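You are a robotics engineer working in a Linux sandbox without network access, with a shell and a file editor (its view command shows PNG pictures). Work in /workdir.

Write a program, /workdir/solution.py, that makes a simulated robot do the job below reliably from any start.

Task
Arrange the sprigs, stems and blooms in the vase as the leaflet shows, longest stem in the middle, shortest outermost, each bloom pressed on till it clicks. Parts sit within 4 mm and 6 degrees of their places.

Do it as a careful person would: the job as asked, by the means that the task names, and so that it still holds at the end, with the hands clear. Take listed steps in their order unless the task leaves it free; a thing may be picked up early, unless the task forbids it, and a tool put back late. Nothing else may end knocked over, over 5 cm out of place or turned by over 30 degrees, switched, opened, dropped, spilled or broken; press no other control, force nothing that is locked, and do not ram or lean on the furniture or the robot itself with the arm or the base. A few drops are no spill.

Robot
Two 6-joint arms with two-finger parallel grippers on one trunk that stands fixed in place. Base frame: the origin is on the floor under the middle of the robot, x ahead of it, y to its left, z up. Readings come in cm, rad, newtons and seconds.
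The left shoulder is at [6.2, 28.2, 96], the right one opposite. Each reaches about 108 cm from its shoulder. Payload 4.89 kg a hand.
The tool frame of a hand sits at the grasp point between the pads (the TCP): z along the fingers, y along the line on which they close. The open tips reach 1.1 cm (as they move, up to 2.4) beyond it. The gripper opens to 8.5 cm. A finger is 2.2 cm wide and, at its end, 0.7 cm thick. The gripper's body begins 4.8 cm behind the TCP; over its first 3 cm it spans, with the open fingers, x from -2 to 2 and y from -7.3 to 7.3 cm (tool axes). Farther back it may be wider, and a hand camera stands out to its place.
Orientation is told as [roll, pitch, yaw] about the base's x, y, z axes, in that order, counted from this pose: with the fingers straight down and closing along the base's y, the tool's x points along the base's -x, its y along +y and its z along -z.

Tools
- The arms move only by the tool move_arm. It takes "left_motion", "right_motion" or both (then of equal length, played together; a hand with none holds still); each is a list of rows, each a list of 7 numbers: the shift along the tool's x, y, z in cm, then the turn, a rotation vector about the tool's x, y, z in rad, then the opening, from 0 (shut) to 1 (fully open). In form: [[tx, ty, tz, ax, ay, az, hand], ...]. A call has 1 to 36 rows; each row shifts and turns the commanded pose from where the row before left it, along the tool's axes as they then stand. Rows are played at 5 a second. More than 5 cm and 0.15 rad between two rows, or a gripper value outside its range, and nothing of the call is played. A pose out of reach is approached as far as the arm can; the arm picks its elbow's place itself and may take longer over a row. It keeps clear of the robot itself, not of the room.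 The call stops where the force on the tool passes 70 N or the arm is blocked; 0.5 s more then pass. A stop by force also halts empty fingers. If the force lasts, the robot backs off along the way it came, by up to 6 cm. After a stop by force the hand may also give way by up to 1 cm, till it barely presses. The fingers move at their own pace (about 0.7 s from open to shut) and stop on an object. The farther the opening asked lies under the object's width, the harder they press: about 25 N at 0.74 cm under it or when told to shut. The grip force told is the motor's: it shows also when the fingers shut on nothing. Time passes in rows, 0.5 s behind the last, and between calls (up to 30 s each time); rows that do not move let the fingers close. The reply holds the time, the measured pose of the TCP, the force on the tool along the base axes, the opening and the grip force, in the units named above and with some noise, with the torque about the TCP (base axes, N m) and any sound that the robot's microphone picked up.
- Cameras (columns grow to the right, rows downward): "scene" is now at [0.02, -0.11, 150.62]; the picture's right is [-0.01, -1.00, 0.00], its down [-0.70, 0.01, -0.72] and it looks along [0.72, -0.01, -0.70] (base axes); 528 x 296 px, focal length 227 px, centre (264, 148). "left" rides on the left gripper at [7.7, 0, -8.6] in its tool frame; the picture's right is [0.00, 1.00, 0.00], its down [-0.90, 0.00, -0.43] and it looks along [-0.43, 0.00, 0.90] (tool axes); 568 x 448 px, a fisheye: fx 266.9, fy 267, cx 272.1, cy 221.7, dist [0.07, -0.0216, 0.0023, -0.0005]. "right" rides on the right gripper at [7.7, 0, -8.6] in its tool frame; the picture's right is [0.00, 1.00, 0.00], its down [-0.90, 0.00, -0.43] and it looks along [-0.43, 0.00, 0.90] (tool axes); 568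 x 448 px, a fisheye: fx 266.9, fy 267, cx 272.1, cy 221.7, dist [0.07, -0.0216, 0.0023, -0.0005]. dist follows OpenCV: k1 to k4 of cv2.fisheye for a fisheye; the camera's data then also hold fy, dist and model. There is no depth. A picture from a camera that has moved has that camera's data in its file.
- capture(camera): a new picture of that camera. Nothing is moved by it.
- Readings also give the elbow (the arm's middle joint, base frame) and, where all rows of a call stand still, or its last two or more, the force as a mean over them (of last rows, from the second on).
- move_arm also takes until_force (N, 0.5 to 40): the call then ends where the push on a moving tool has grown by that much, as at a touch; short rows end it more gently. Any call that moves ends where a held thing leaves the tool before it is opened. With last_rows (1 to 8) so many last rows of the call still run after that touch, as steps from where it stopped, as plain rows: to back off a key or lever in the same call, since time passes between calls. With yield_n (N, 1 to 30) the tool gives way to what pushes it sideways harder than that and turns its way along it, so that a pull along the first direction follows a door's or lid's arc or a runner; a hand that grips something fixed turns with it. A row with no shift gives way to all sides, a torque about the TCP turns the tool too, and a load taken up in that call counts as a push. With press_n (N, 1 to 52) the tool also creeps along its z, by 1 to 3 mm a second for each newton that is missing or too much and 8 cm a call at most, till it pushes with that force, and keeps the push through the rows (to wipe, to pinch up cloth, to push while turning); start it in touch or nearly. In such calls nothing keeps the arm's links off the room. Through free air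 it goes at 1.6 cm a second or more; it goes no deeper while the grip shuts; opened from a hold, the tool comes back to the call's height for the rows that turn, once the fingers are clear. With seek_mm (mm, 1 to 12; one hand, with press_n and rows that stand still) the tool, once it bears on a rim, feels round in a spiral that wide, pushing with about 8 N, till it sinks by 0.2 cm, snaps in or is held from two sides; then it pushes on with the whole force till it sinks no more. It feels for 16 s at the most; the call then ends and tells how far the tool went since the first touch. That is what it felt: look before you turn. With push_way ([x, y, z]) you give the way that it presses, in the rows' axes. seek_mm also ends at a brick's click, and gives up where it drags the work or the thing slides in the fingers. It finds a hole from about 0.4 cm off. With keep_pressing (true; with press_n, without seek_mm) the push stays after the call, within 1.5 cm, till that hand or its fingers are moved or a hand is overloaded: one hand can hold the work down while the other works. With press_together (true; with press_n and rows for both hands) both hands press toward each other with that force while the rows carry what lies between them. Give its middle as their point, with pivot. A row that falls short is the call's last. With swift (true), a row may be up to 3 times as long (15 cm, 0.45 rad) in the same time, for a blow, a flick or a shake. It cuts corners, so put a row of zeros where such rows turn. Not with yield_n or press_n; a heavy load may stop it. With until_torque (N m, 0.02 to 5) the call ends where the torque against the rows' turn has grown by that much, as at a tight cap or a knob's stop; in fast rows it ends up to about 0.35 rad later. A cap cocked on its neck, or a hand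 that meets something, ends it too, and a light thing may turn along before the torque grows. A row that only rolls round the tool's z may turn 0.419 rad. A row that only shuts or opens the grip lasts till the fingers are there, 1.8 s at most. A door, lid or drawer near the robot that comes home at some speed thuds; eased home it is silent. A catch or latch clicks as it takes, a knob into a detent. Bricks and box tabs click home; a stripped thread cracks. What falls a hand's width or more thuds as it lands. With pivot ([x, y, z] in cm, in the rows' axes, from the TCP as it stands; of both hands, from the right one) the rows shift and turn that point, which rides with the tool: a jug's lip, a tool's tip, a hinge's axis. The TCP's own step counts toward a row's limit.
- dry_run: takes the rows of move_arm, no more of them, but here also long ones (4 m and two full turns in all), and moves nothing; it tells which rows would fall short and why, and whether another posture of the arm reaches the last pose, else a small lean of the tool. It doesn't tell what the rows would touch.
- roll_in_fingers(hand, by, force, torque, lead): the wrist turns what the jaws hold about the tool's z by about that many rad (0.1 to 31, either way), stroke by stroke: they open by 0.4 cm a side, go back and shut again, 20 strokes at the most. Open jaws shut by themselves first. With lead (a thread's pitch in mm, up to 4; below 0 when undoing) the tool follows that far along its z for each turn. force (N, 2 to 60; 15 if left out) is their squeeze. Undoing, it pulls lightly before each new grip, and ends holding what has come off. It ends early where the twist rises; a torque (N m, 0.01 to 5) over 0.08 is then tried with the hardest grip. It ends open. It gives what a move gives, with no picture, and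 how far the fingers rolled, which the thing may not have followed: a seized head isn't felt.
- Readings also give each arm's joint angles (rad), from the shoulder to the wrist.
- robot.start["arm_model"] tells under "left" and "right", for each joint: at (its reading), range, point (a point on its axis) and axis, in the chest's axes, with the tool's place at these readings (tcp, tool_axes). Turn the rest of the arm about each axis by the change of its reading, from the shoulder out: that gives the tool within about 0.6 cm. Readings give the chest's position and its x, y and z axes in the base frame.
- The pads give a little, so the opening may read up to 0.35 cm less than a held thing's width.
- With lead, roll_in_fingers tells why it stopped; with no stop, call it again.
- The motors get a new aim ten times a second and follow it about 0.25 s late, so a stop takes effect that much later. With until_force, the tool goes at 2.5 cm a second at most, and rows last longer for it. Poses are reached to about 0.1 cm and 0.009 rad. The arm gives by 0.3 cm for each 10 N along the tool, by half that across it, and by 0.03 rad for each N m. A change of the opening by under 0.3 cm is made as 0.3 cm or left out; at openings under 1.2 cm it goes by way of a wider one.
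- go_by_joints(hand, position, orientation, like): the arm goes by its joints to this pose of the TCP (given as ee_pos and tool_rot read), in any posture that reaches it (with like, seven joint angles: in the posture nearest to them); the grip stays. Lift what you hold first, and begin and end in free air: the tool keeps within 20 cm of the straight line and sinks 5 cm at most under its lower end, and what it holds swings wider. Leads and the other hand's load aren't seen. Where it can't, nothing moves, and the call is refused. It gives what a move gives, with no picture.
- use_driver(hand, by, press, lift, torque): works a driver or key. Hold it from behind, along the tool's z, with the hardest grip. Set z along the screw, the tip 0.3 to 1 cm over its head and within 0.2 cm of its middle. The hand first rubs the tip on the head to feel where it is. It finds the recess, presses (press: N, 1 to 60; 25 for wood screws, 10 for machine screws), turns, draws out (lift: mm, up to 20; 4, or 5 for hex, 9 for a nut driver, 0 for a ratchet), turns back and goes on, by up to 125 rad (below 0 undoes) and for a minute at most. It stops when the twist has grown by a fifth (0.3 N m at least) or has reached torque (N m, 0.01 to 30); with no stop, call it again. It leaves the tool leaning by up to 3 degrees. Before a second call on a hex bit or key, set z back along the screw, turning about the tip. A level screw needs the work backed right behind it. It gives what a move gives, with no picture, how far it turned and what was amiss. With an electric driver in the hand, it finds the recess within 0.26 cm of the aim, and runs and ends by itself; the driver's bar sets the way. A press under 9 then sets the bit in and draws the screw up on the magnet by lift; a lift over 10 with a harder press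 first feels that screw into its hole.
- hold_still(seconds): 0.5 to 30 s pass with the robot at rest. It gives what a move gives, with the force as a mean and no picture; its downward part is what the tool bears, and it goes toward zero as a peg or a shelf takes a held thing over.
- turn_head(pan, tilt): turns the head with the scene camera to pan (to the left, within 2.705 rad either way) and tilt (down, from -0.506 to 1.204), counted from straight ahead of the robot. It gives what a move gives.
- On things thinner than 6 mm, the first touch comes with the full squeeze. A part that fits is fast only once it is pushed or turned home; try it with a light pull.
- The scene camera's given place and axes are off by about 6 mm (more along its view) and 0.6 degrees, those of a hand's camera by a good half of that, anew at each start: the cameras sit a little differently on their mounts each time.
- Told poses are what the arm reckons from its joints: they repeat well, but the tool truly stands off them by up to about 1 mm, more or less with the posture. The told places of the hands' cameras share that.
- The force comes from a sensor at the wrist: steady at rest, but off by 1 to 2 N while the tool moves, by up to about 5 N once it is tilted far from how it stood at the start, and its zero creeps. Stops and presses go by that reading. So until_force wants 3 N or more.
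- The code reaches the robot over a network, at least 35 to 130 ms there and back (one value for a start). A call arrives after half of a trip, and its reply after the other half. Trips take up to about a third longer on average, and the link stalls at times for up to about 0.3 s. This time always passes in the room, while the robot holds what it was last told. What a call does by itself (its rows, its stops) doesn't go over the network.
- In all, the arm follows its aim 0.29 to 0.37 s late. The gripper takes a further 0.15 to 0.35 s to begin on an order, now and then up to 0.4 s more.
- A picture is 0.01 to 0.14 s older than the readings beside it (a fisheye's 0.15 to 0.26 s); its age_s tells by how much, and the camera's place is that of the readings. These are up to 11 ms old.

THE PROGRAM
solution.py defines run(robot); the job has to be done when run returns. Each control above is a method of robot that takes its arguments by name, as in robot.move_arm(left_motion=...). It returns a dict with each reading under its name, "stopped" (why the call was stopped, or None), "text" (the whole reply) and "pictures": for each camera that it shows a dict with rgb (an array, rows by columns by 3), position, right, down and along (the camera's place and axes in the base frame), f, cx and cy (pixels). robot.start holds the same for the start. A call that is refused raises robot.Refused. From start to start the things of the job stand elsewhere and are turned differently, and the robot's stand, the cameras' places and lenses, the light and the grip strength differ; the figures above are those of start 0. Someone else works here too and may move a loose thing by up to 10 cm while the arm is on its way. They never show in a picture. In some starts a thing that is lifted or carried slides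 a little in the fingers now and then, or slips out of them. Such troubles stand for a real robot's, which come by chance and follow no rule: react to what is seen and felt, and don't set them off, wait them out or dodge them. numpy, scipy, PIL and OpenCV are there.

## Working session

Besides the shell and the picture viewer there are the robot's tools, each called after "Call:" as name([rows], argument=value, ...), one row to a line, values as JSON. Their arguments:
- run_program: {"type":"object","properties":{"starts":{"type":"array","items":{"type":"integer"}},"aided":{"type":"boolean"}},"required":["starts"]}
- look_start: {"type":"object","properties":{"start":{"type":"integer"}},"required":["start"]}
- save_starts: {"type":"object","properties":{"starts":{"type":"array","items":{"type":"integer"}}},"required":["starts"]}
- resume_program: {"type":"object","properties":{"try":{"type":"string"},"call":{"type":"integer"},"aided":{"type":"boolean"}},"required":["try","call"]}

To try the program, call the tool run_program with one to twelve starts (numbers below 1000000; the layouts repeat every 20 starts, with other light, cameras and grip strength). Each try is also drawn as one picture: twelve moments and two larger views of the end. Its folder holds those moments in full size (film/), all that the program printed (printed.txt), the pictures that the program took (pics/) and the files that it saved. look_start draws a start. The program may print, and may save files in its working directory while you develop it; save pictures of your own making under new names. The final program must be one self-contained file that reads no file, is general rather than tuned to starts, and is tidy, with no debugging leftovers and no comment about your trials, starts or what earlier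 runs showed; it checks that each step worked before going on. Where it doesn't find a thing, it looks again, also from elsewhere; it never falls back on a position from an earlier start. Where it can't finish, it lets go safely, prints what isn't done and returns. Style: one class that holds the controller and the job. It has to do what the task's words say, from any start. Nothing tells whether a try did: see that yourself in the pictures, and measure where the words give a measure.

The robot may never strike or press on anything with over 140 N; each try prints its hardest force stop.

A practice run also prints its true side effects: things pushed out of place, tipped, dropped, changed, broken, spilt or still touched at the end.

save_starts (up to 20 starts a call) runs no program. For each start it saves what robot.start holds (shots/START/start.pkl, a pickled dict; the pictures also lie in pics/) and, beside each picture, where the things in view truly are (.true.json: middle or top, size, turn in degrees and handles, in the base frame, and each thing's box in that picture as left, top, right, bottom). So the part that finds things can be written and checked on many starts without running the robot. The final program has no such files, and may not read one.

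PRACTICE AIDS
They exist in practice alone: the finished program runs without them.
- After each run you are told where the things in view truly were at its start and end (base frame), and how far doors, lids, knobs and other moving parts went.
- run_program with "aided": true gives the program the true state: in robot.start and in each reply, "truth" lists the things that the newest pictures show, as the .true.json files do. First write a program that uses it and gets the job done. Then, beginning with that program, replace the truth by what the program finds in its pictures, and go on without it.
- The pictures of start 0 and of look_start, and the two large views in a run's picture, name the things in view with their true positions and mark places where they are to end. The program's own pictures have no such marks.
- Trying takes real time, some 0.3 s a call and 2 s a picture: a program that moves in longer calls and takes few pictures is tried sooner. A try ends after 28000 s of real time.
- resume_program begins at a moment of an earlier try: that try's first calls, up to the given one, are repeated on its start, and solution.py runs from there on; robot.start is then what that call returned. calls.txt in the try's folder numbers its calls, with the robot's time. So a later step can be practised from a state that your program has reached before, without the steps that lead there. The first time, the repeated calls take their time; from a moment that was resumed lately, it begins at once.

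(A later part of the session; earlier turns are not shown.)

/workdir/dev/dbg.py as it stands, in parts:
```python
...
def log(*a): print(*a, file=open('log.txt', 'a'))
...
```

```bash
cd /workdir; for s in 20 22 25; do echo == $s; grep "^X" runs/018_start$s/log.txt | cut -c3- | sed 's/  */ /g'; done
```

```text
== 20
pressed True gap 4.74 tcp [0.12 0.12] orang [0.08 0.06] t1 long [0.08 0.06] t0
centred gap 4.74 tcp [0.01 0.03] orang [-0.02 0.06] t1 long [ 0.08 -0.04] t0
ajar gap 5.09 tcp [0.02 0.02] orang [0.08 0.06] t0 long [0.08 0.06] t0
open gap 6.14 tcp [0.02 0.02] orang [0.08 0.06] t0 long [0.08 0.06] t0
still gap 6.14 tcp [0.02 0.02] orang [0.08 0.06] t0 long [0.08 0.06] t0
knocked gap 6.46 tcp [ 0.06 -0.05] orang [-0.12 0.46] t1 long [-0.02 0.26] t1
caged 4.95 gap 4.96 tcp [0.03 0.04] orang [-0.02 0.06] t0 long [-0.02 0.06] t0
open gap 6.46 tcp [0.03 0.04] orang [-0.02 0.06] t0 long [-0.02 0.06] t0
still gap 6.46 tcp [0.03 0.04] orang [-0.02 0.06] t0 long [-0.02 0.06] t0
knocked gap 6.46 tcp [ 0.04 -0. ] orang [-0.12 0.46] t1 long [-0.02 0.26] t1
caged 0 gap 4.83 tcp [-0. -0.03] orang [0.18 0.06] t1 long [0.08 0.06] t1
ajar gap 5.09 tcp [-0. -0.03] orang [-0.12 0.16] t0 long [-0.02 0.06] t0
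open gap 6.46 tcp [-0. -0.03] orang [-0.12 0.16] t0 long [-0.02 0.06] t0
still gap 6.46 tcp [-0. -0.03] orang [-0.12 0.16] t0 long [-0.02 0.06] t0
knocked gap 6.46 tcp [-0. -0.] orang [-0.22 0.46] t1 long [-0.12 0.26] t1
caged 5.1 gap 5.09 tcp [-0.03 -0.01] orang [-0.12 0.16] t0 long [-0.02 0.16] t0
open gap 6.46 tcp [-0.03 -0.01] orang [-0.12 0.16] t0 long [-0.02 0.16] t0
still gap 6.46 tcp [-0.03 -0.01] orang [-0.12 0.16] t0 long [-0.02 0.16] t0
knocked gap 6.43 tcp [-0.02 -0.04] orang [-0.22 0.46] t2 long [-0.12 0.26] t2
caged 4.85 gap 4.83 tcp [0.04 0.03] orang [-0.02 0.06] t0 long [0.08 0.06] t0
open gap 6.43 tcp [0.04 0.03] orang [0.08 0.06] t0 long [0.08 0.06] t0
still gap 6.43 tcp [0.04 0.03] orang [0.08 0.06] t0 long [0.08 0.06] t0
knocked gap 6.43 tcp [0.06 0.02] orang [-0.12 0.46] t1 long [-0.02 0.26] t1
caged 0 gap 4.83 tcp [-0.04 -0.02] orang [-0.02 0.06] t0 long [-0.02 0.06] t0
ajar gap 5.09 tcp [-0.04 -0.02] orang [-0.02 0.06] t0 long [-0.02 0.06] t0
open gap 6.37 tcp [-0.04 -0.02] orang [-0.02 0.06] t0 long [-0.02 0.06] t0
still gap 6.37 tcp [-0.05 -0.02] orang [-0.02 0.06] t0 long [-0.02 0.06] t0
knocked gap 6.46 tcp [0.01 0.03] orang [-0.12 0.46] t1 long [-0.02 0.26] t1
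caged 5.0 gap 4.96 tcp [ 0.02 -0. ] orang [ 0.08 -0.04] t0 long [-0.02 0.06] t0
open gap 6.46 tcp [ 0.03 -0. ] orang [ 0.08 -0.04] t0 long [-0.02 0.06] t0
still gap 6.46 tcp [ 0.02 -0. ] orang [ 0.08 -0.04] t0 long [-0.02 0.06] t0
knocked gap 6.37 tcp [0.01 0.07] orang [-0.02 0.46] t1 long [-0.02 0.26] t1
caged 4.9 gap 4.86 tcp [-0. -0.03] orang [-0.02 0.06] t0 long [-0.02 0.06] t0
open gap 6.46 tcp [-0. -0.03] orang [-0.02 0.06] t0 long [-0.02 0.06] t0
still gap 6.46 tcp [-0. -0.02] orang [-0.02 0.06] t0 long [-0.02 0.06] t0
knocked gap 6.43 tcp [-0.04 0.06] orang [-0.02 0.46] t1 long [-0.02 0.26] t1
caged 4.7 gap 4.74 tcp [ 0.02 -0.02] orang [0.08 0.06] t0 long [-0.02 0.06] t0
ajar gap 5.06 tcp [ 0.02 -0.02] orang [0.08 0.06] t0 long [-0.02 0.06] t0
open gap 6.43 tcp [ 0.02 -0.02] orang [0.08 0.06] t0 long [-0.02 0.06] t0
== 22
pressed False gap 4.83 tcp [-0.39 -0.12] orang [-0.12 -0.09] t7 long [-0.02 0.11] t0
centred gap 4.83 tcp [-0.3 0. ] orang [-0.12 0.01] t7 long [-0.02 0.11] t0
ajar gap 5.09 tcp [-0.31 0.01] orang [-0.42 -0.09] t1 long [-0.22 0.01] t1
open gap 6.27 tcp [-0.31 0.01] orang [-0.52 -0.29] t2 long [-0.32 -0.09] t2
caged 4.95 gap 4.96 tcp [0.03 0.04] orang [ 0.08 -0.39] t2 long [ 0.08 -0.19] t2
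open gap 6.46 tcp [0.03 0.04] orang [-0.02 -0.59] t2 long [-0.02 -0.29] t2
caged 0 gap 4.77 tcp [ 0.01 -0.04] orang [-0.52 -0.09] t3 long [-0.22 0.01] t2
ajar gap 5.09 tcp [ 0.01 -0.04] orang [-0.62 -0.19] t2 long [-0.32 -0.09] t2
open gap 6.37 tcp [ 0.01 -0.04] orang [-0.62 -0.19] t2 long [-0.32 -0.09] t2
caged 5.1 gap 5.09 tcp [0.02 0.01] orang [-0.12 -0.09] t1 long [-0.02 0.01] t1
open gap 6.4 tcp [0.02 0.01] orang [-0.12 -0.09] t1 long [-0.02 0.01] t1
still gap 6.4 tcp [0.02 0.01] orang [-0.12 -0.09] t1 long [-0.02 0.01] t1
knocked gap 6.4 tcp [ 0.01 -0.05] orang [0.48 0.11] t2 long [0.18 0.01] t2
caged 4.85 gap 4.93 tcp [-0.02 0.04] orang [-0.02 0.01] t0 long [-0.02 0.01] t0
open gap 6.4 tcp [-0.02 0.04] orang [-0.02 0.01] t0 long [-0.02 0.01] t0
still gap 6.4 tcp [-0.02 0.04] orang [-0.02 0.01] t0 long [-0.02 0.01] t0
knocked gap 6.43 tcp [0.02 0.06] orang [0.48 0.11] t2 long [0.18 0.01] t2
caged 0 gap 4.8 tcp [-0. -0.04] orang [-0.12 0.21] t1 long [-0.12 0.11] t0
ajar gap 5.06 tcp [-0. -0.03] orang [-0.22 0.21] t1 long [-0.12 0.11] t1
open gap 6.43 tcp [-0. -0.03] orang [-0.22 0.21] t1 long [-0.12 0.11] t1
caged 5.0 gap 5.06 tcp [-0.06 0.03] orang [-0.12 0.11] t0 long [-0.12 0.01] t0
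open gap 6.43 tcp [-0.06 0.03] orang [-0.12 0.11] t0 long [-0.12 0.01] t0
still gap 6.43 tcp [-0.06 0.03] orang [-0.12 0.11] t0 long [-0.12 0.01] t0
knocked gap 6.4 tcp [-0.02 0. ] orang [ 0.38 -0.29] t2 long [ 0.18 -0.09] t2
caged 4.9 gap 4.93 tcp [ 0.04 -0.02] orang [0.18 0.01] t1 long [-0.02 0.01] t1
open gap 6.4 tcp [ 0.05 -0.04] orang [0.68 0.01] t2 long [0.28 0.01] t2
caged 4.7 gap 4.8 tcp [0.05 0. ] orang [-0.02 -0.39] t2 long [-0.02 -0.19] t1
ajar gap 5.09 tcp [0.05 0. ] orang [ 0.18 -0.49] t2 long [-0.02 -0.19] t2
open gap 6.46 tcp [0.05 0.01] orang [ 0.28 -0.59] t2 long [ 0.08 -0.19] t2
== 25
pressed True gap 4.69 tcp [-0.4 -0.88] yello [ 0.01 -0.24] t2 mediu [ 0.01 -0.04] t1
centred gap 4.69 tcp [-0.41 -0.68] yello [ 0.01 -0.04] t1 mediu [0.01 0.06] t0
ajar gap 5.0 tcp [-0.33 -0.56] yello [-0.29 -0.64] t3 mediu [-0.19 -0.24] t3
open gap 6.19 tcp [-0.33 -0.56] yello [-0.29 -0.64] t3 mediu [-0.19 -0.24] t3
caged 4.95 gap 4.93 tcp [-0.03 0.02] yello [ 0.01 -0.04] t0 mediu [ 0.01 -0.04] t0
open gap 6.43 tcp [-0.03 0.02] yello [ 0.01 -0.04] t0 mediu [ 0.01 -0.04] t0
still gap 6.43 tcp [-0.03 0.02] yello [ 0.01 -0.04] t0 mediu [ 0.01 -0.04] t0
knocked gap 6.49 tcp [0.05 0.15] yello [0.21 0.26] t2 mediu [0.01 0.06] t2
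caged 0 gap 4.79 tcp [-0.05 -0.03] yello [-0.09 -0.04] t0 mediu [-0.09 -0.04] t0
ajar gap 5.13 tcp [-0.04 -0.03] yello [-0.09 -0.04] t0 mediu [-0.09 -0.04] t0
open gap 6.39 tcp [-0.04 -0.03] yello [-0.09 -0.04] t0 mediu [-0.09 -0.04] t0
still gap 6.39 tcp [-0.04 -0.03] yello [-0.09 -0.04] t0 mediu [-0.09 -0.04] t0
knocked gap 6.39 tcp [-0.07 -0.02] yello [0.11 0.36] t2 mediu [0.01 0.16] t2
caged 5.1 gap 5.13 tcp [0.01 0.02] yello [0.01 0.16] t1 mediu [-0.09 0.06] t1
open gap 6.39 tcp [0.01 0.02] yello [0.11 0.36] t2 mediu [0.01 0.16] t2
caged 4.85 gap 4.93 tcp [-0.06 -0.02] yello [-0.09 -0.04] t0 mediu [-0.09 -0.04] t0
open gap 6.39 tcp [-0.06 -0.02] yello [-0.09 -0.04] t0 mediu [-0.09 -0.04] t0
still gap 6.39 tcp [-0.06 -0.02] yello [-0.09 -0.04] t0 mediu [-0.09 -0.04] t0
knocked gap 6.43 tcp [-0.1 0.03] yello [0.11 0.36] t2 mediu [0.01 0.16] t2
caged 0 gap 4.83 tcp [-0.05 -0.01] yello [-0.09 -0.04] t0 mediu [-0.09 -0.04] t0
ajar gap 5.03 tcp [-0.05 -0.02] yello [ 0.01 -0.04] t0 mediu [-0.09 -0.04] t0
open gap 6.43 tcp [-0.05 -0.02] yello [ 0.01 -0.04] t0 mediu [-0.09 -0.04] t0
still gap 6.43 tcp [-0.05 -0.02] yello [ 0.01 -0.04] t0 mediu [-0.09 -0.04] t0
knocked gap 6.43 tcp [-0.08 -0.03] yello [0.11 0.36] t2 mediu [0.01 0.16] t2
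caged 5.0 gap 5.03 tcp [-0.04 0.01] yello [-0.09 -0.14] t0 mediu [-0.09 -0.04] t0
open gap 6.43 tcp [-0.04 0.01] yello [-0.09 -0.14] t0 mediu [-0.09 -0.04] t0
still gap 6.43 tcp [-0.04 0.01] yello [-0.09 -0.14] t0 mediu [-0.09 -0.04] t0
knocked gap 6.43 tcp [-0.05 0.04] yello [0.11 0.36] t2 mediu [0.01 0.16] t2
caged 4.9 gap 4.93 tcp [ 0. -0.02] yello [ 0.01 -0.04] t0 mediu [ 0.01 -0.04] t0
open gap 6.43 tcp [ 0. -0.02] yello [ 0.01 -0.04] t0 mediu [ 0.01 -0.04] t0
still gap 6.43 tcp [ 0. -0.02] yello [ 0.01 -0.04] t0 mediu [ 0.01 -0.04] t0
knocked gap 6.43 tcp [0. 0.03] yello [0.11 0.36] t2 mediu [0.01 0.16] t2
caged 4.7 gap 4.83 tcp [0. 0.04] yello [0.01 0.06] t0 mediu [ 0.01 -0.04] t0
ajar gap 5.07 tcp [0. 0.04] yello [-0.09 -0.04] t0 mediu [-0.09 -0.04] t0
open gap 6.36 tcp [0. 0.04] yello [-0.09 -0.04] t0 mediu [-0.09 -0.04] t0
```

```bash
cd /workdir && grep -E "====|FAIL|False|not det|SEARCH|Error" /tmp/mock_all.txt | cut -c1-170
```

```text
===== 016_start21 vase [85.67  9.66] -39
SEARCH
SEARCH
SEARCH
SEARCH
SEARCH
SEARCH
SEARCH
sprig   False cpu 1 sim 17 {'route': 2, 'lay_down': 1, 'lay_down_FAIL': 1}
short not detected
short not detected
medium not detected
medium not detected
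long not detected
===== 016_start22 vase [81.32  8.72] 54
sprig   True cpu 7 sim 70 {'route': 15, 'meeting_place': 1, 'hand_over': 1, 'route_FAIL': 1, 'aim': 2, 'aim_FAIL': 1, 'enter': 1}
long    True cpu 10 sim 82 {'route': 16, 'meeting_place': 2, 'hand_over': 2, 'route_FAIL': 1, 'aim': 1, 'enter': 1}
===== 016_start23 vase [85.3  10.58] 39
sprig   True cpu 5 sim 65 {'route': 13, 'meeting_place': 1, 'hand_over': 1, 'aim': 2, 'aim_FAIL': 1, 'enter': 1}
SEARCH
SEARCH
SEARCH
SEARCH
SEARCH
SEARCH
SEARCH
sprig   False cpu 2 sim 25 {'route': 3, 'lay_down': 1, 'lay_down_FAIL': 1}
===== 015_start25 vase [74.33  1.02] -165
sprig   True cpu 43 sim 32 {'route': 8, 'route_FAIL': 3, 'hand_over': 1, 'hand_over_FAIL': 1, 'aim': 1, 'enter': 1}
short   True cpu 106 sim 62 {'route': 12, 'meeting_place': 1, 'hand_over': 1, 'route_FAIL': 1, 'aim': 1, 'enter': 1}
medium  True cpu 20 sim 60 {'route': 11, 'meeting_place': 1, 'hand_over': 1, 'route_FAIL': 1, 'aim': 1, 'enter': 1}
yellow  True cpu 20 sim 44 {'route': 8, 'route_FAIL': 2, 'aim': 1, 'enter': 1}
===== 016_start26 vase [81.24  3.16] 9
SEARCH
SEARCH
SEARCH
SEARCH
SEARCH
SEARCH
SEARCH
sprig   False cpu 5 sim 22 {'route': 3, 'lay_down': 1, 'lay_down_FAIL': 1}
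===== 016_start27 vase [78.64  7.08] 137
medium  True cpu 108 sim 85 {'route': 31, 'route_FAIL': 12, 'aim': 6, 'aim_FAIL': 5, 'enter': 1}
yellow  True cpu 13 sim 51 {'route': 7, 'route_FAIL': 1, 'aim': 1, 'enter': 1}
===== 016_start29 vase [77.67  4.17] -105
SEARCH
SEARCH
SEARCH
SEARCH
SEARCH
SEARCH
SEARCH
sprig   False cpu 5 sim 19 {'route': 3, 'lay_down': 1, 'lay_down_FAIL': 1}
short not detected
medium not detected
long not detected
===== 016_start30 vase [72.3  13.96] -154
sprig   True cpu 145 sim 48 {'route': 32, 'route_FAIL': 22, 'aim': 4, 'aim_FAIL': 3, 'enter': 1}
short   True cpu 22 sim 74 {'route': 12, 'route_FAIL': 1, 'meeting_place': 1, 'hand_over': 1, 'aim': 1, 'enter': 1}
medium  True cpu 38 sim 48 {'route': 12, 'route_FAIL': 4, 'aim': 3, 'aim_FAIL': 2, 'enter': 1}
medium not detected
===== 016_start33 vase [72.91  5.13] 171
short   True cpu 25 sim 64 {'route': 13, 'meeting_place': 1, 'hand_over': 1, 'route_FAIL': 2, 'aim': 1, 'enter': 1}
short not detected
medium  True cpu 22 sim 65 {'route': 12, 'meeting_place': 1, 'hand_over': 1, 'route_FAIL': 1, 'aim': 1, 'enter': 1}
medium not detected
===== 016_start35 vase [84.05  6.94] 71
short not detected
short not detected
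medium not detected
medium not detected
purple  True cpu 10 sim 43 {'route': 6, 'route_FAIL': 1, 'aim': 1, 'enter': 1}
long not detected
===== 016_start36 vase [83.31  8.86] 75
purple  True cpu 13 sim 43 {'route': 6, 'route_FAIL': 1, 'aim': 1, 'enter': 1}
===== 016_start37 vase [83.24 11.52] -41
SEARCH
SEARCH
SEARCH
SEARCH
SEARCH
SEARCH
SEARCH
sprig   False cpu 8 sim 40 {'route': 5, 'lay_down': 2, 'lay_down_FAIL': 2}
sprig not detected
short not detected
medium not detected
long not detected
===== 016_start39 vase [80.16 10.74] 147
sprig   True cpu 10 sim 33 {'route': 7, 'route_FAIL': 1, 'aim': 1, 'enter': 1}
```

```bash
cd /workdir; cat > dev/lg.sh <<'E'
#!/bin/bash
# lg.sh rundir fromcall tocall : compact log
awk -v a=$2 -v b=$3 '/^[0-9]+ (move|capture|hold)/{n=$1} n>=a && n<=b' runs/$1/log.txt | grep -vE "^rod|^    (True|False)|^ +[0-9.]+ +[0-9.]+ |edges|^ [0-9]\.[0-9 ]" | sed "s/array//g; s/np.float64//g; s/_motion//g; s/'//g; s/  */ /g; s/the force on the tool changed by as much as was asked.*nearly/FORCE/; s/stopped in row \([0-9]*\) ([a-z]* hand): the force on the tool changed.*\(heard: [a-z]*\)/STOP\1 \2/; s/stopped in row \([0-9]*\) ([a-z]* hand): the force on the tool changed.*/STOP\1/" | cut -c1-${4:-190}
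E
chmod +x dev/lg.sh; n=$(grep -B12 "^X pressed" runs/018_start22/log.txt | grep -oE "^[0-9]+" | head -1); dev/lg.sh 018_start22 $((n-14)) $((n+16))
```

```text
62 move t 156.8 {left: 5} | l [81.56, 16.83, 85.6] [0.037, -1.318, -1.845] F[0.8, -0.7, 0.5] gap 1.22 0.1 
63 capture left
64 move t 158.2 {left: 1} | l [81.62, 16.73, 85.62] [0.035, -1.318, -1.845] F[0.8, -0.5, 0.7] gap 1.89 0.0 
 FINISH long False 0.96
PLAN orange [ 81.17 -14.04 74.75] [0. 0. 1.] 0.5866563873153359 left [ 80.93 -13.9 78.51] [ 0.22 -0.13 -0.97]
65 move t 162.2 {left: 1} | l [81.62, 16.73, 85.62] [0.035, -1.318, -1.845] F[0.7, -0.7, 0.7] gap 6.27 0.0 
66 move t 169.4 {left: 29} | l [79.63, -13.13, 83.79] [0.002, -0.26, -0.527] F[-0.1, 0.4, 0.9] gap 6.27 0.1 
67 capture left
68 move t 172.5 {left: 6, until_force: 7} | l [80.91, -13.87, 78.55] [0.002, -0.26, -0.527] F[-0.3, -0.4, 1.0] gap 6.27 0.0 
69 move t 174.7 {left: 1} | l [80.89, -13.89, 78.52] [0.002, -0.26, -0.523] F[-0.3, -0.1, 1.3] gap 4.83 24.6 
70 move t 176.4 {left: 5} | l [80.91, -13.87, 83.53] [0.002, -0.258, -0.523] F[-0.8, 0.4, 0.5] gap 4.83 24.9 
HOVER left 0.20626925785928166
71 move t 179.6 {left: 11} | l [79.45, 9.94, 98.86] [-0.003, -0.269, -0.367] F[-0.6, -0.3, -0.1] gap 4.83 24.5 
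72 move t 183.4 {right: 14} | r [77.25, 0.36, 98.86] [0.028, -1.087, 1.284] F[1.4, -2.3, -0.8] gap 1.92 0.0 
73 capture right
74 move t 187.2 {right: 14} | r [69.68, 7.06, 96.46] [0.026, -1.314, 0.232] F[4.0, -3.1, 2.5] gap 1.92 0.0 
75 capture right
 bloom -0.068 [3, 3] ((0.026), 27, ([ 0.01, -0.01, 0.01, -0.02, 0.04, -0.03]))
AIM 2 expected [-0.01 0.01 1. 79.77 9.82 95.12] seen [ 0.01 0.05 1. 79.63 9.84 95.13] mouth [79.82 9.79 93.72] [ 0.01 0.01 1. 79.83 9.79 93.7 ]
76 move t 191.7 {right: 16} | r [56.61, -33.62, 113.37] [-0.021, -0.199, 0.005] F[1.6, -0.3, 0.6] gap 1.92 0.0 
77 move t 192.7 {left: 1} | l [79.69, 9.76, 99.03] [0.045, -0.251, -0.378] F[-1.4, 0.4, -0.5] gap 4.83 24.7 
78 move t 194.0 {left: 3} | l [79.7, 9.74, 97.8] [0.04, -0.255, -0.377] F[-0.5, 0.9, 0.2] gap 4.83 24.3 
79 move t 195.1 {left: 2} | l [79.6, 9.75, 97.82] [0.04, -0.255, -0.377] F[-0.2, 0.2, 0.3] gap 4.83 24.7 
80 move t 198.8 {left: 19, until_force: 3.3} | l [79.57, 9.73, 96.88] [0.04, -0.255, -0.377] F[-0.6, 0.0, 2.2] gap 4.83 24.3 STOP15
 ENTER [0. 0. 0.] False 0.58
81 move t 200.1 {left: 3} | l [79.43, 9.71, 96.92] [0.051, -0.258, -0.38] F[-1.0, 0.0, 0.3] gap 4.83 25.4 
82 move t 203.8 {left: 16, until_force: 19.0} | l [79.46, 9.73, 96.6] [0.054, -0.27, -0.38] F[-0.3, -0.2, 2.6] gap 4.83 24.6 STOP16
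83 move t 207.4 {right: 14} | r [76.31, -3.45, 90.98] [0.019, -1.087, 1.292] F[1.7, -2.3, -0.7] gap 1.92 0.1 
84 capture right
85 hold t 208.6 {seconds: 0.5} | l [79.43, 9.67, 96.59] [0.057, -0.26, -0.382] F[-0.6, -0.5, 3.1] gap 4.83 25.1 | r [76.3, -3.46, 90.97] [0.021, -1.087, 1.292] F[1.9, -2.4, -0.7] gap 1.92 0.
X pressed False gap 4.83 tcp [-0.39 -0.12] orang [-0.12 -0.09] t7 long [-0.02 0.11] t0
86 move t 209.7 {left: 2} | l [79.52, 9.79, 96.57] [0.056, -0.26, -0.382] F[-0.7, -0.5, 3.3] gap 4.83 25.0 
X centred gap 4.83 tcp [-0.3 0. ] orang [-0.12 0.01] t7 long [-0.02 0.11] t0
87 move t 211.3 {left: 1} | l [79.51, 9.8, 96.49] [0.056, -0.26, -0.382] F[-0.4, -0.3, 0.3] gap 5.09 0.1 
88 hold t 213.3 {seconds: 1.5} | l [79.51, 9.8, 96.48] [0.056, -0.26, -0.382] F[-0.3, -0.3, 0.4] gap 5.09 0.0 | r [76.31, -3.45, 90.97] [0.021, -1.087, 1.292] F[2.0, -2.7, -0.6] gap 1.92 0.0
X ajar gap 5.09 tcp [-0.31 0.01] orang [-0.42 -0.09] t1 long [-0.22 0.01] t1
89 move t 214.5 {left: 1} | l [79.51, 9.8, 96.49] [0.056, -0.26, -0.382] F[-0.4, 0.0, 0.1] gap 6.27 0.1 
90 hold t 218.0 {seconds: 3} | l [79.51, 9.8, 96.48] [0.056, -0.26, -0.382] F[-0.3, -0.2, 0.3] gap 6.27 0.0 | r [76.31, -3.45, 90.97] [0.021, -1.087, 1.292] F[2.0, -2.6, -0.8] gap 1.92 0.0 
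X open gap 6.27 tcp [-0.31 0.01] orang [-0.52 -0.29] t2 long [-0.32 -0.09] t2
91 move t 219.3 {left: 3} | l [79.5, 9.8, 100.52] [0.056, -0.26, -0.382] F[-0.8, 0.3, -0.3] gap 6.27 0.2 
92 move t 221.2 {left: 6} | l [79.83, 9.77, 100.43] [-0.002, -0.002, -1.073] F[-0.5, -0.3, 1.1] gap 6.27 0.0 
```

```bash
cd /workdir && for s in 21 23; do echo == $s; awk '/^[0-9]+ (move|capture)/{c=$1} /^STEP|^PLAN|^AIM|hand-over|ENTER|FINISH|LOST|HOVER|moved|found sprig/{print c, $0}' runs/018_start$s/log.txt | awk '/STEP sprig 7/{f=1} f' | sed "s/array//g; s/np.float64//g; s/  */ /g" | cut -c1-170 | head -40; done
```

```text
== 21
82 STEP sprig 7 call 82
82 PLAN sprig [93.72 -5.21 74.37] [0.99 0.12 0.1 ] inf left [94.29 -4.1 74.44] [ 0.6 -0.8 0.05]
82 PLAN sprig [93.72 -5.21 74.37] [0.99 0.12 0.1 ] 2.288361458612601 right [101.3 -4.6 77.29] [ 0.57 0.18 -0.8 ]
97 found sprig [94.02 -4.24 75.17] [ 0.86 -0.51 0.01] (([93.99, -4.19, 75.15]), ([ 0.85, -0.52, 0.02]), (0.9811320754716981))
97 PLAN sprig [93.99 -4.19 75.15] [ 0.85 -0.52 0.02] inf left [95.12 -3.67 75.17] [-0.02 -1. 0.01]
97 PLAN sprig [93.99 -4.19 75.15] [ 0.85 -0.52 0.02] 2.6790455639477786 right [101.12 -9.6 77.59] [ 0.43 0.17 -0.89]
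115 found sprig [80.22 22.71 74.44] [0.12 0.99 0.04] (([80.12, 21.83, 74.45]), ([0.11, 0.99, 0.06]), (0.9814814814814815))
115 PLAN sprig [80.12 21.83 74.45] [0.11 0.99 0.06] 2.836449443784793 left [80.81 27.93 76.71] [-0.05 -0.44 -0.9 ]
117 moved sprig [80.12 21.83 74.45] 0.0
123 found sprig [80.68 31.04 74.28] [0.06 0.99 0.09] (([80.69, 30.95, 74.25]), ([0.06, 0.99, 0.11]), (1.0))
123 PLAN sprig [80.69 30.95 74.25] [0.06 0.99 0.11] 2.650440964832101 left [81.07 36.99 76.76] [-0.03 -0.41 -0.91]
128 HOVER left 0.9290641992496064
131 HOVER left 3.7875814311842073
135 HOVER left 6.7874587673672835
139 HOVER left 9.787164199249606
143 HOVER left 12.78744477187995
147 HOVER left 15.788381431184208
151 HOVER left 18.787244771879948
155 HOVER left 21.788058767367282
159 HOVER left 24.787167435696873
175 found sprig [99.57 23.77 74.27] [-0.74 -0.66 0.1 ] (([99.67, 23.86, 74.21]), ([-0.74, -0.66, 0.11]), (1.0))
175 PLAN sprig [99.67 23.86 74.21] [-0.74 -0.66 0.11] inf left [99.84 22.62 74.29] [-0.95 0.32 0.05]
175 PLAN sprig [99.67 23.86 74.21] [-0.74 -0.66 0.11] 1.3921932556194148 left [92.89 18.22 77.28] [ 0.01 -0.17 -0.99]
192 found sprig [92.61 14.76 74.45] [ 0.26 0.97 -0.01] (([92.33, 13.85, 74.15]), ([0.27, 0.96, 0.11]), (1.0))
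192 PLAN sprig [92.33 13.85 74.15] [0.27 0.96 0.11] 5.150787620020484 left [93.71 19.75 76.65] [-0. -0.42 -0.91]
197 HOVER left 0.9365695229758891
200 HOVER left 3.791517007193142
204 HOVER left 6.790911011029945
208 HOVER left 9.791517007193143
212 HOVER left 12.790411011029946
216 HOVER left 15.792011011029945
220 HOVER left 18.791717007193142
224 HOVER left 21.790411011029946
228 HOVER left 24.790507532274752
244 found sprig [80.4 25.74 74.37] [0.06 1. 0.07] (([80.42, 25.67, 74.29]), ([0.06, 0.99, 0.11]), (1.0))
244 PLAN sprig [80.42 25.67 74.29] [0.06 0.99 0.11] 2.40971259779872 left [80.76 31.7 76.82] [-0.02 -0.4 -0.92]
249 HOVER left 0.9296110026135087
252 HOVER left 3.787394580257569
256 HOVER left 6.78798084844084
260 HOVER left 9.787303806056057
== 23
227 STEP sprig 7 call 227
227 PLAN sprig [93.92 -5.56 74.31] [ 0.19 -0.98 0.09] inf left [95.07 -6.05 74.37] [-0.75 -0.66 0.05]
227 PLAN sprig [93.92 -5.56 74.31] [ 0.19 -0.98 0.09] 3.26127316583388 right [ 95.41 -14.78 77.67] [ 0.15 -0.07 -0.99]
246 found sprig [76.2 21.6 74.43] [0. 1. 0.] (([76.24, 21.5 , 74.38]), ([0.02, 1. , 0.1 ]), (1.0))
246 PLAN sprig [76.24 21.5 74.38] [0.02 1. 0.1 ] 2.291252978565855 left [76.33 27.56 76.85] [-0.01 -0.41 -0.91]
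251 HOVER left 0.8593518106288734
256 AIM 2 expected [ 0. -0. 1. 91.32 12.64 81.84] seen [-0.02 0.03 1. 91.42 12.63 82.32] mouth [91.32 12.63 80.43] [ 0. 0. 1. 91.32 12.63 80.43]
260 ENTER [0. 0. 0.] True 0.81
265 FINISH sprig False 1.0
```

```bash
cd /workdir && wc -l src/* dev/*
```

```text
    110 src/00_head.py
     67 src/10_init.py
    294 src/20_arms.py
    146 src/30_cam.py
    105 src/40_vase.py
     98 src/45_boards.py
    119 src/50_rod.py
     65 src/52_bloom.py
    115 src/55_parts.py
    137 src/60_track.py
    136 src/70_plan.py
    335 src/80_job.py
      2 src/99_run.py
     14 dev/NOTES.md
     15 dev/a1.py
     35 dev/a2.py
     21 dev/a3.py
     68 dev/base.py
      3 dev/build.sh
      8 dev/cm.py
     32 dev/dbg.py
     17 dev/e1.py
     28 dev/e2.py
     52 dev/e3.py
     34 dev/e4.py
     14 dev/ed.py
     59 dev/kin.py
      9 dev/lab.py
     20 dev/lean.py
      3 dev/lg.sh
     12 dev/lst.py
   6723 dev/m.png
   3368 dev/m2.png
     30 dev/mock.py
     14 dev/mont.py
     12 dev/mp.py
     27 dev/near.py
     46 dev/off.py
     69 dev/per.py
     54 dev/rm.py
     23 dev/rod.py
  14103 dev/sheet.png
   1729 dev/sol.py
     33 dev/t1.py
     13 dev/t2.py
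     50 dev/t3.py
    102 dev/t_phys.py
     26 dev/why.py
  28595 total
```

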